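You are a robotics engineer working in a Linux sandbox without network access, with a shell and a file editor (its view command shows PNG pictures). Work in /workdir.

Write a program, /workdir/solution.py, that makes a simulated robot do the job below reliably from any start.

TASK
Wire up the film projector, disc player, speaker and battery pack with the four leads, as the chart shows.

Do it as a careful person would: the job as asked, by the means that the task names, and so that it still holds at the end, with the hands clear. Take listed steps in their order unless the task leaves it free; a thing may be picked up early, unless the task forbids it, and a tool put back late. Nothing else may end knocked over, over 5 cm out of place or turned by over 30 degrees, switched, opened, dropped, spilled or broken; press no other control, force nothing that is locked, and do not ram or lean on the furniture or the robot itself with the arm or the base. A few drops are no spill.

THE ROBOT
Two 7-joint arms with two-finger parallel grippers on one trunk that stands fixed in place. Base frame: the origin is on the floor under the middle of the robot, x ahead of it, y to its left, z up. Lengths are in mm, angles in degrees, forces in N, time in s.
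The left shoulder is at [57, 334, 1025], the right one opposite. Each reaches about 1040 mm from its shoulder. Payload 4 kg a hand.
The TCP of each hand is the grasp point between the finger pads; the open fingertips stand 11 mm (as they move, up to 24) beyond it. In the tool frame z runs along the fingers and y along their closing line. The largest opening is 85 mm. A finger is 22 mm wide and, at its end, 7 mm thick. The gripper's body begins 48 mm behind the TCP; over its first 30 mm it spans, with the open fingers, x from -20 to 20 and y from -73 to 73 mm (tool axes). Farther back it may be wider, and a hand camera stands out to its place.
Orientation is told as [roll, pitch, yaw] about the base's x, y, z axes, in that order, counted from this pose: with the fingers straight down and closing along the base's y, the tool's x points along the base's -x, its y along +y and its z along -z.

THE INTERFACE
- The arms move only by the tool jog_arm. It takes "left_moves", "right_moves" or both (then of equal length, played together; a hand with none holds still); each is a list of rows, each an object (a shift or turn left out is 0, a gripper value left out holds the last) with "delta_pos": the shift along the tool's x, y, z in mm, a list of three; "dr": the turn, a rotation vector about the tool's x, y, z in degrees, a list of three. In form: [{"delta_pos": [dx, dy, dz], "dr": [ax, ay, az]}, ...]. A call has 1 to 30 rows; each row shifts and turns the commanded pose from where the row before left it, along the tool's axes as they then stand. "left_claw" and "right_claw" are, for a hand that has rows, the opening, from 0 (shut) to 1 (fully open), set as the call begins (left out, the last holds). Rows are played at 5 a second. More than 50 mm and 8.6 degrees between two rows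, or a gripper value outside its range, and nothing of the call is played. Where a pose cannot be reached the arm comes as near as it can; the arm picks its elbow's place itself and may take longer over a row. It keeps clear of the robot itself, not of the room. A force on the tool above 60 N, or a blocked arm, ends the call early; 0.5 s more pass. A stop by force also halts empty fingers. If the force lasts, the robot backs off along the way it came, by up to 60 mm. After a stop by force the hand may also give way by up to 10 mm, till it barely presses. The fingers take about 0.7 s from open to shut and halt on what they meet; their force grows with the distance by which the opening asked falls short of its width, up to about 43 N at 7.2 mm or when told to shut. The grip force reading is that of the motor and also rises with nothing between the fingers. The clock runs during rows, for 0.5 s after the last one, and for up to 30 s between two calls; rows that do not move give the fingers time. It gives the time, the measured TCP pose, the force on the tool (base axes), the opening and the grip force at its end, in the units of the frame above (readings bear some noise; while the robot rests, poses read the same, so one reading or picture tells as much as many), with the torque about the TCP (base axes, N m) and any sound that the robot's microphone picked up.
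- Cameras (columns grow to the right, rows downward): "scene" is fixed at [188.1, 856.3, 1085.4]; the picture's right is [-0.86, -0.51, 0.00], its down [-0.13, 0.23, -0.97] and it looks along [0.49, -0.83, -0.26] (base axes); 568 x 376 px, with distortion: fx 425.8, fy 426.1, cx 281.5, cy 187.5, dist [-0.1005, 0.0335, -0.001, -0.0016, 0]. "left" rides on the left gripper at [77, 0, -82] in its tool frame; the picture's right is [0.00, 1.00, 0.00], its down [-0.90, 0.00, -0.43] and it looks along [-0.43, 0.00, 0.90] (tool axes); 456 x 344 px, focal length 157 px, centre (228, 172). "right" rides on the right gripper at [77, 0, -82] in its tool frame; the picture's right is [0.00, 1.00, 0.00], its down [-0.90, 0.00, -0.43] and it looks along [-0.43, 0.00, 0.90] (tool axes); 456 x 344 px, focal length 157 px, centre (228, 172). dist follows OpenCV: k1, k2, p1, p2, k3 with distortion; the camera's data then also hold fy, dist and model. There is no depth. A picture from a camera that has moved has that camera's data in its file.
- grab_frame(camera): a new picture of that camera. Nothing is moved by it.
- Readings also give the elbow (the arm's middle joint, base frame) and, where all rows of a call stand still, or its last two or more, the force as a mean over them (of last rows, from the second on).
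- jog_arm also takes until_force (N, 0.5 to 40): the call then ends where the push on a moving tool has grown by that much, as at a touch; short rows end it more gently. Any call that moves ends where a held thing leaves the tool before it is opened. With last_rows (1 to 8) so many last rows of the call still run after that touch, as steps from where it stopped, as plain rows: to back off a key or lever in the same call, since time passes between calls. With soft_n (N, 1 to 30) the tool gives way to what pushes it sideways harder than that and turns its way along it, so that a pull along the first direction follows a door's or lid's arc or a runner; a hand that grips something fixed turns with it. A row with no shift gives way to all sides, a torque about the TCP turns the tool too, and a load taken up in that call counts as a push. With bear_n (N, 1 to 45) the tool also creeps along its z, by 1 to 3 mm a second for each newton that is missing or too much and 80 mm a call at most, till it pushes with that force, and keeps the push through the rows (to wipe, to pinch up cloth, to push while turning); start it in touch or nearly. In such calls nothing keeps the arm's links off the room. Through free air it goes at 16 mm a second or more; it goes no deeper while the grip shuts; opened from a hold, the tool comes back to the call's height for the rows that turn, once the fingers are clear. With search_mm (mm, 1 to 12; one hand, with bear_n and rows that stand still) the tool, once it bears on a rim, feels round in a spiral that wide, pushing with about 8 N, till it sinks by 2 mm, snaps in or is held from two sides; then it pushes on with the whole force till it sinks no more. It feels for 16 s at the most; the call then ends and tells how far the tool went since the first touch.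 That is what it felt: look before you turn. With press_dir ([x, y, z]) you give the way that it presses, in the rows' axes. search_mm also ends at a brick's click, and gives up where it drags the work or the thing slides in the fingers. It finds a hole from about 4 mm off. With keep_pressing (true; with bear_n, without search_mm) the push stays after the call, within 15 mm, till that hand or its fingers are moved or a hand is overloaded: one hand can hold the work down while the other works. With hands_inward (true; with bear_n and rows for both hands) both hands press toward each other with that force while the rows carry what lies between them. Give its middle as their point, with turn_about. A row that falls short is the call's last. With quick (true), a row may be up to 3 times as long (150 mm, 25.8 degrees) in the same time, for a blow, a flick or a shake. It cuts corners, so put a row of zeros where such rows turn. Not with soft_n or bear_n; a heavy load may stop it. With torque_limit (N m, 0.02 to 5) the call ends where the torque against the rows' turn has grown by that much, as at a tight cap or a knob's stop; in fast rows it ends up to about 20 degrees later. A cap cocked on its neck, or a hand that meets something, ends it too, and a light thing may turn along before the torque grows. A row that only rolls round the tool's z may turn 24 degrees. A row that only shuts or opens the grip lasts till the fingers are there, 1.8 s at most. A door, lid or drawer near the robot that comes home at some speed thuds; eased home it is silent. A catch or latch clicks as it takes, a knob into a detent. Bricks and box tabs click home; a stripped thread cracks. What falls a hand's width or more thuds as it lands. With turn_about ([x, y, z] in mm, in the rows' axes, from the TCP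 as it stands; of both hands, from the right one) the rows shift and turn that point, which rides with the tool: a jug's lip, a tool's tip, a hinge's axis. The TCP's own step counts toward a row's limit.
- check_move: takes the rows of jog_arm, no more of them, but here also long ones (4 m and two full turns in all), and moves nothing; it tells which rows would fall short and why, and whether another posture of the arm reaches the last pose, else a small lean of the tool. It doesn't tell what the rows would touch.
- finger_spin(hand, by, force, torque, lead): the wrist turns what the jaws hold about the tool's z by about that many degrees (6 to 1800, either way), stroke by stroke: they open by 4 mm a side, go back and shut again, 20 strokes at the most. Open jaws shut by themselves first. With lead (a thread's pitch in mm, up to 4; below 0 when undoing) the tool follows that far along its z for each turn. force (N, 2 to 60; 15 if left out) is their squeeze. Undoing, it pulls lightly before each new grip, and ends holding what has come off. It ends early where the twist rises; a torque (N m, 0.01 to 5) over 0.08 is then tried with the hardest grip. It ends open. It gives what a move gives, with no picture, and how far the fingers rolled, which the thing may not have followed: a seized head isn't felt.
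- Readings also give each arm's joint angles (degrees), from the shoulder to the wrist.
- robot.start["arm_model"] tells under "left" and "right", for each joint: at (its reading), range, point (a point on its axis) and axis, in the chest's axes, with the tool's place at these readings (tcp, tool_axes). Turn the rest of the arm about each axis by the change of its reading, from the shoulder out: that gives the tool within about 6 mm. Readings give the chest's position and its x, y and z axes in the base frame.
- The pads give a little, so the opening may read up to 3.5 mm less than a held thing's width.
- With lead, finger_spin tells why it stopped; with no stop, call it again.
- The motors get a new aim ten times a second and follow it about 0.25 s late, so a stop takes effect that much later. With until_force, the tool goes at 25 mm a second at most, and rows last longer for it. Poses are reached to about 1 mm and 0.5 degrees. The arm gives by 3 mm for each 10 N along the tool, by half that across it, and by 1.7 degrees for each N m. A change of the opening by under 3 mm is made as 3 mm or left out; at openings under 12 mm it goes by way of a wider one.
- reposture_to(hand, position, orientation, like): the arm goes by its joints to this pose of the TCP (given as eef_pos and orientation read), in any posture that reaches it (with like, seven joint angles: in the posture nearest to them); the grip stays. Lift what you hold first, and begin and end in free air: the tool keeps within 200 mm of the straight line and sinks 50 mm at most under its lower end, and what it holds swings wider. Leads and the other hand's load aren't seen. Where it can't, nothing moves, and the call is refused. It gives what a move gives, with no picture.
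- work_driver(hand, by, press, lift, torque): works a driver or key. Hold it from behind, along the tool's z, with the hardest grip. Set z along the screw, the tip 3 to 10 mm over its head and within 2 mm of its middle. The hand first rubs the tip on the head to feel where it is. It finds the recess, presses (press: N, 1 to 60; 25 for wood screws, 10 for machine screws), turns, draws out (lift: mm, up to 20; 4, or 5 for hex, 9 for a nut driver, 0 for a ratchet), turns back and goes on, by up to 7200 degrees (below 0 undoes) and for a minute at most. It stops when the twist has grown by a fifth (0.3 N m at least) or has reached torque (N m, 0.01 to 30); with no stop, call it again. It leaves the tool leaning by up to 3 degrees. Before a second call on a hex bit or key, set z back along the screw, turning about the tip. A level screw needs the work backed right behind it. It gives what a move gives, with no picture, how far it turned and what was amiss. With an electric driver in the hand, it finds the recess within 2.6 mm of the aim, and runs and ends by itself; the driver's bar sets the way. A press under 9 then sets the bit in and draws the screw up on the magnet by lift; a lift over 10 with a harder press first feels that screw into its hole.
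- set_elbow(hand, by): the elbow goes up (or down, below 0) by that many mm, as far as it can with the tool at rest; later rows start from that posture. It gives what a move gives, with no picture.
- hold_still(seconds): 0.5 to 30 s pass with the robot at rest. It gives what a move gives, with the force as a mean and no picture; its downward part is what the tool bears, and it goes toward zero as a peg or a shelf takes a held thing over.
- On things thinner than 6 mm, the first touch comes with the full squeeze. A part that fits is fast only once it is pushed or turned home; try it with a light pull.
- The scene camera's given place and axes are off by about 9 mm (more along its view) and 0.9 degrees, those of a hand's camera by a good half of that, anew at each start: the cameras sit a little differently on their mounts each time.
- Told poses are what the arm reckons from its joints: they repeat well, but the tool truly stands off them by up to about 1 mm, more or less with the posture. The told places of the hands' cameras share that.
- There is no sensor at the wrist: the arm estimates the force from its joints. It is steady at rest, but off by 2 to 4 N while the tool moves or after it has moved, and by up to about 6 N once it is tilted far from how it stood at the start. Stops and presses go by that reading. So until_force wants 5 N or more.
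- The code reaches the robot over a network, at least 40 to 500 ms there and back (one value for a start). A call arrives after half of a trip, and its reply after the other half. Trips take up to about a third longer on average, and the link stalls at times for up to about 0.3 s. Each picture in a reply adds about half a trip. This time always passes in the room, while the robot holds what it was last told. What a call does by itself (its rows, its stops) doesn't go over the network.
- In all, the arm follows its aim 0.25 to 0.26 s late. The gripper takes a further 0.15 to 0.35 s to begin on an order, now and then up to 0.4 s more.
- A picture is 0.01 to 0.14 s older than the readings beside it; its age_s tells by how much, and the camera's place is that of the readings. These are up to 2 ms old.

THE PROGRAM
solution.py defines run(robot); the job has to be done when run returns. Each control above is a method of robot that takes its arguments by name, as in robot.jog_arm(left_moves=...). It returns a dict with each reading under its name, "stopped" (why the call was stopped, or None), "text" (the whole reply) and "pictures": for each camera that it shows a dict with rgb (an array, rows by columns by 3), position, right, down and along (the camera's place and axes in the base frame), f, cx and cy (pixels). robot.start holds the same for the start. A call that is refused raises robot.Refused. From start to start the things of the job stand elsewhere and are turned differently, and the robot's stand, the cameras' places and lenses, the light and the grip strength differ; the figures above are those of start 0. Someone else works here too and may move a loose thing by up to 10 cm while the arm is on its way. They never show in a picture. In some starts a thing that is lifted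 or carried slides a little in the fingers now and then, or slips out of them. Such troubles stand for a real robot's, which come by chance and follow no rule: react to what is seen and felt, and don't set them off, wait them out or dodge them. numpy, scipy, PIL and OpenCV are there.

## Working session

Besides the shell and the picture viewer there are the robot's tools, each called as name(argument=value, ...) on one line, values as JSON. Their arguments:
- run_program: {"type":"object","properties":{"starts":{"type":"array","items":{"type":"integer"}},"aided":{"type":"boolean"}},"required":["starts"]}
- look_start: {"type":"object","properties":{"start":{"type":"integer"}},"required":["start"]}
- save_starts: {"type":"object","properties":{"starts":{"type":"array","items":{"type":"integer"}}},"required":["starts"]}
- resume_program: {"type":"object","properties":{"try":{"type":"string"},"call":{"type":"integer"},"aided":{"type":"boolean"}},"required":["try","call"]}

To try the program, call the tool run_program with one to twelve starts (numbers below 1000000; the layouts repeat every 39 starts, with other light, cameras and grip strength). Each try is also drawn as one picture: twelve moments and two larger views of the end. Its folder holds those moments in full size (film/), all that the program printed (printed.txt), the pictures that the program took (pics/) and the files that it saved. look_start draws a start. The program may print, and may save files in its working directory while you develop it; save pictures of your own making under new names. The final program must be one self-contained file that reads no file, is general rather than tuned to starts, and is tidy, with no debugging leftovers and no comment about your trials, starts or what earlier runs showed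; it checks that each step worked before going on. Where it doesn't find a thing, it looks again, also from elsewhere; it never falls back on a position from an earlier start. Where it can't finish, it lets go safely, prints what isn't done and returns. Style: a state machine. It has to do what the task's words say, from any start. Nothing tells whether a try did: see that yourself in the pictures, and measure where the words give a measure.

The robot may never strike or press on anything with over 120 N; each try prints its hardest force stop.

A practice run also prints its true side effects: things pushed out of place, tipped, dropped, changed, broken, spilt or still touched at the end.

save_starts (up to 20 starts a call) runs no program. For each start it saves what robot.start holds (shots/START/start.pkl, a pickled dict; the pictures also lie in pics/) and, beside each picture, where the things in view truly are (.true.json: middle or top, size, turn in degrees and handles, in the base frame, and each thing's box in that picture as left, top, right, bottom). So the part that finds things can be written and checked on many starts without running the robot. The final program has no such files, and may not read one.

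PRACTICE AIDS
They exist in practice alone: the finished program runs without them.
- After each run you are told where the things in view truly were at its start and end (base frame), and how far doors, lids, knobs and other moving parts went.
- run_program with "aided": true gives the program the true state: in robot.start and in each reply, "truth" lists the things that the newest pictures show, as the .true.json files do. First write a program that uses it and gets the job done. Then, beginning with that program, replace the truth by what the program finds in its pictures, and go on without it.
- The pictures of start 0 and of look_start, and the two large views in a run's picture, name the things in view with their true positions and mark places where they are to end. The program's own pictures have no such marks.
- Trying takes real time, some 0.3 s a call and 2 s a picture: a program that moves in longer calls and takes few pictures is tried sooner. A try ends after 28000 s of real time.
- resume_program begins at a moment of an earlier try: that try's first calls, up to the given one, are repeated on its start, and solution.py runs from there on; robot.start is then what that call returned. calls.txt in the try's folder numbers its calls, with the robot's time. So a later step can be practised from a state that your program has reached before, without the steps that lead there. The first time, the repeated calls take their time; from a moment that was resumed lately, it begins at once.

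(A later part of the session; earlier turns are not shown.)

View /workdir/tmp/m.png

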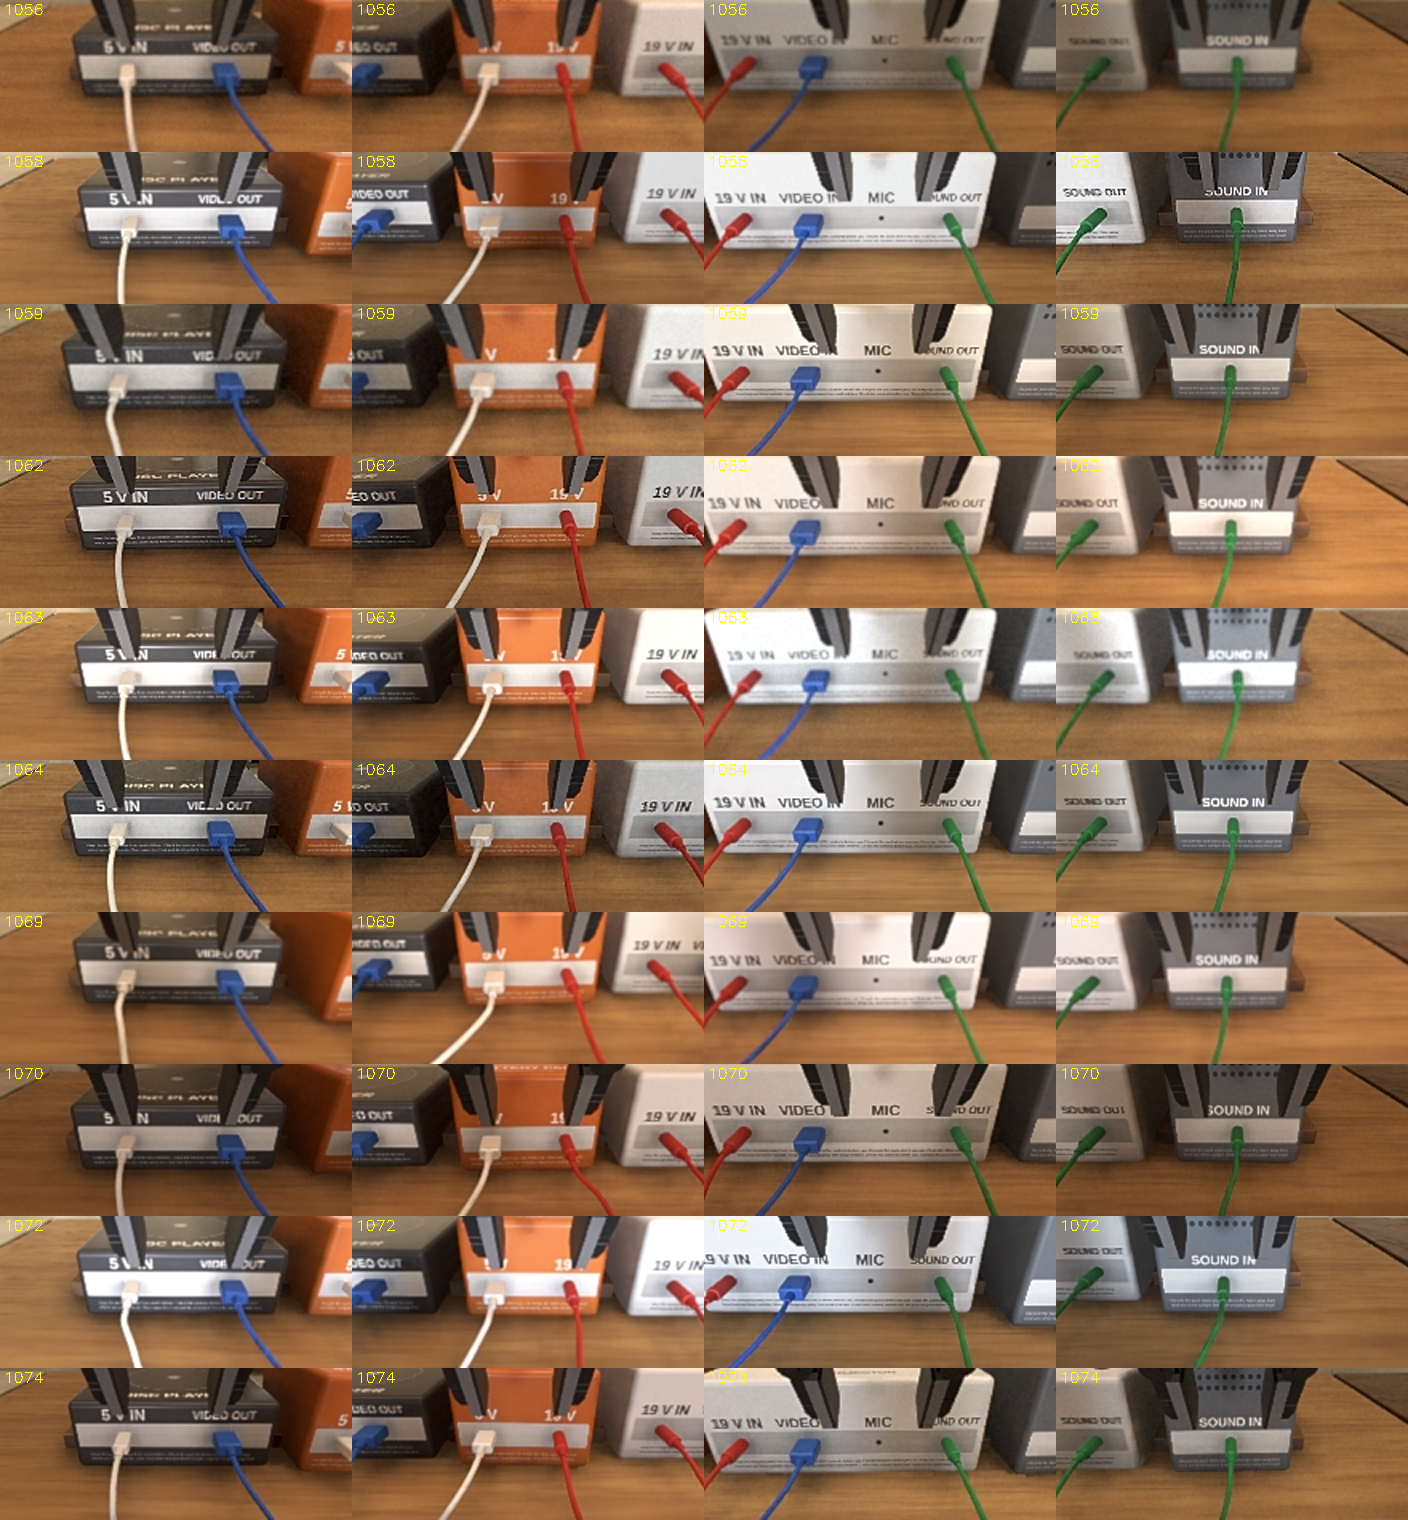

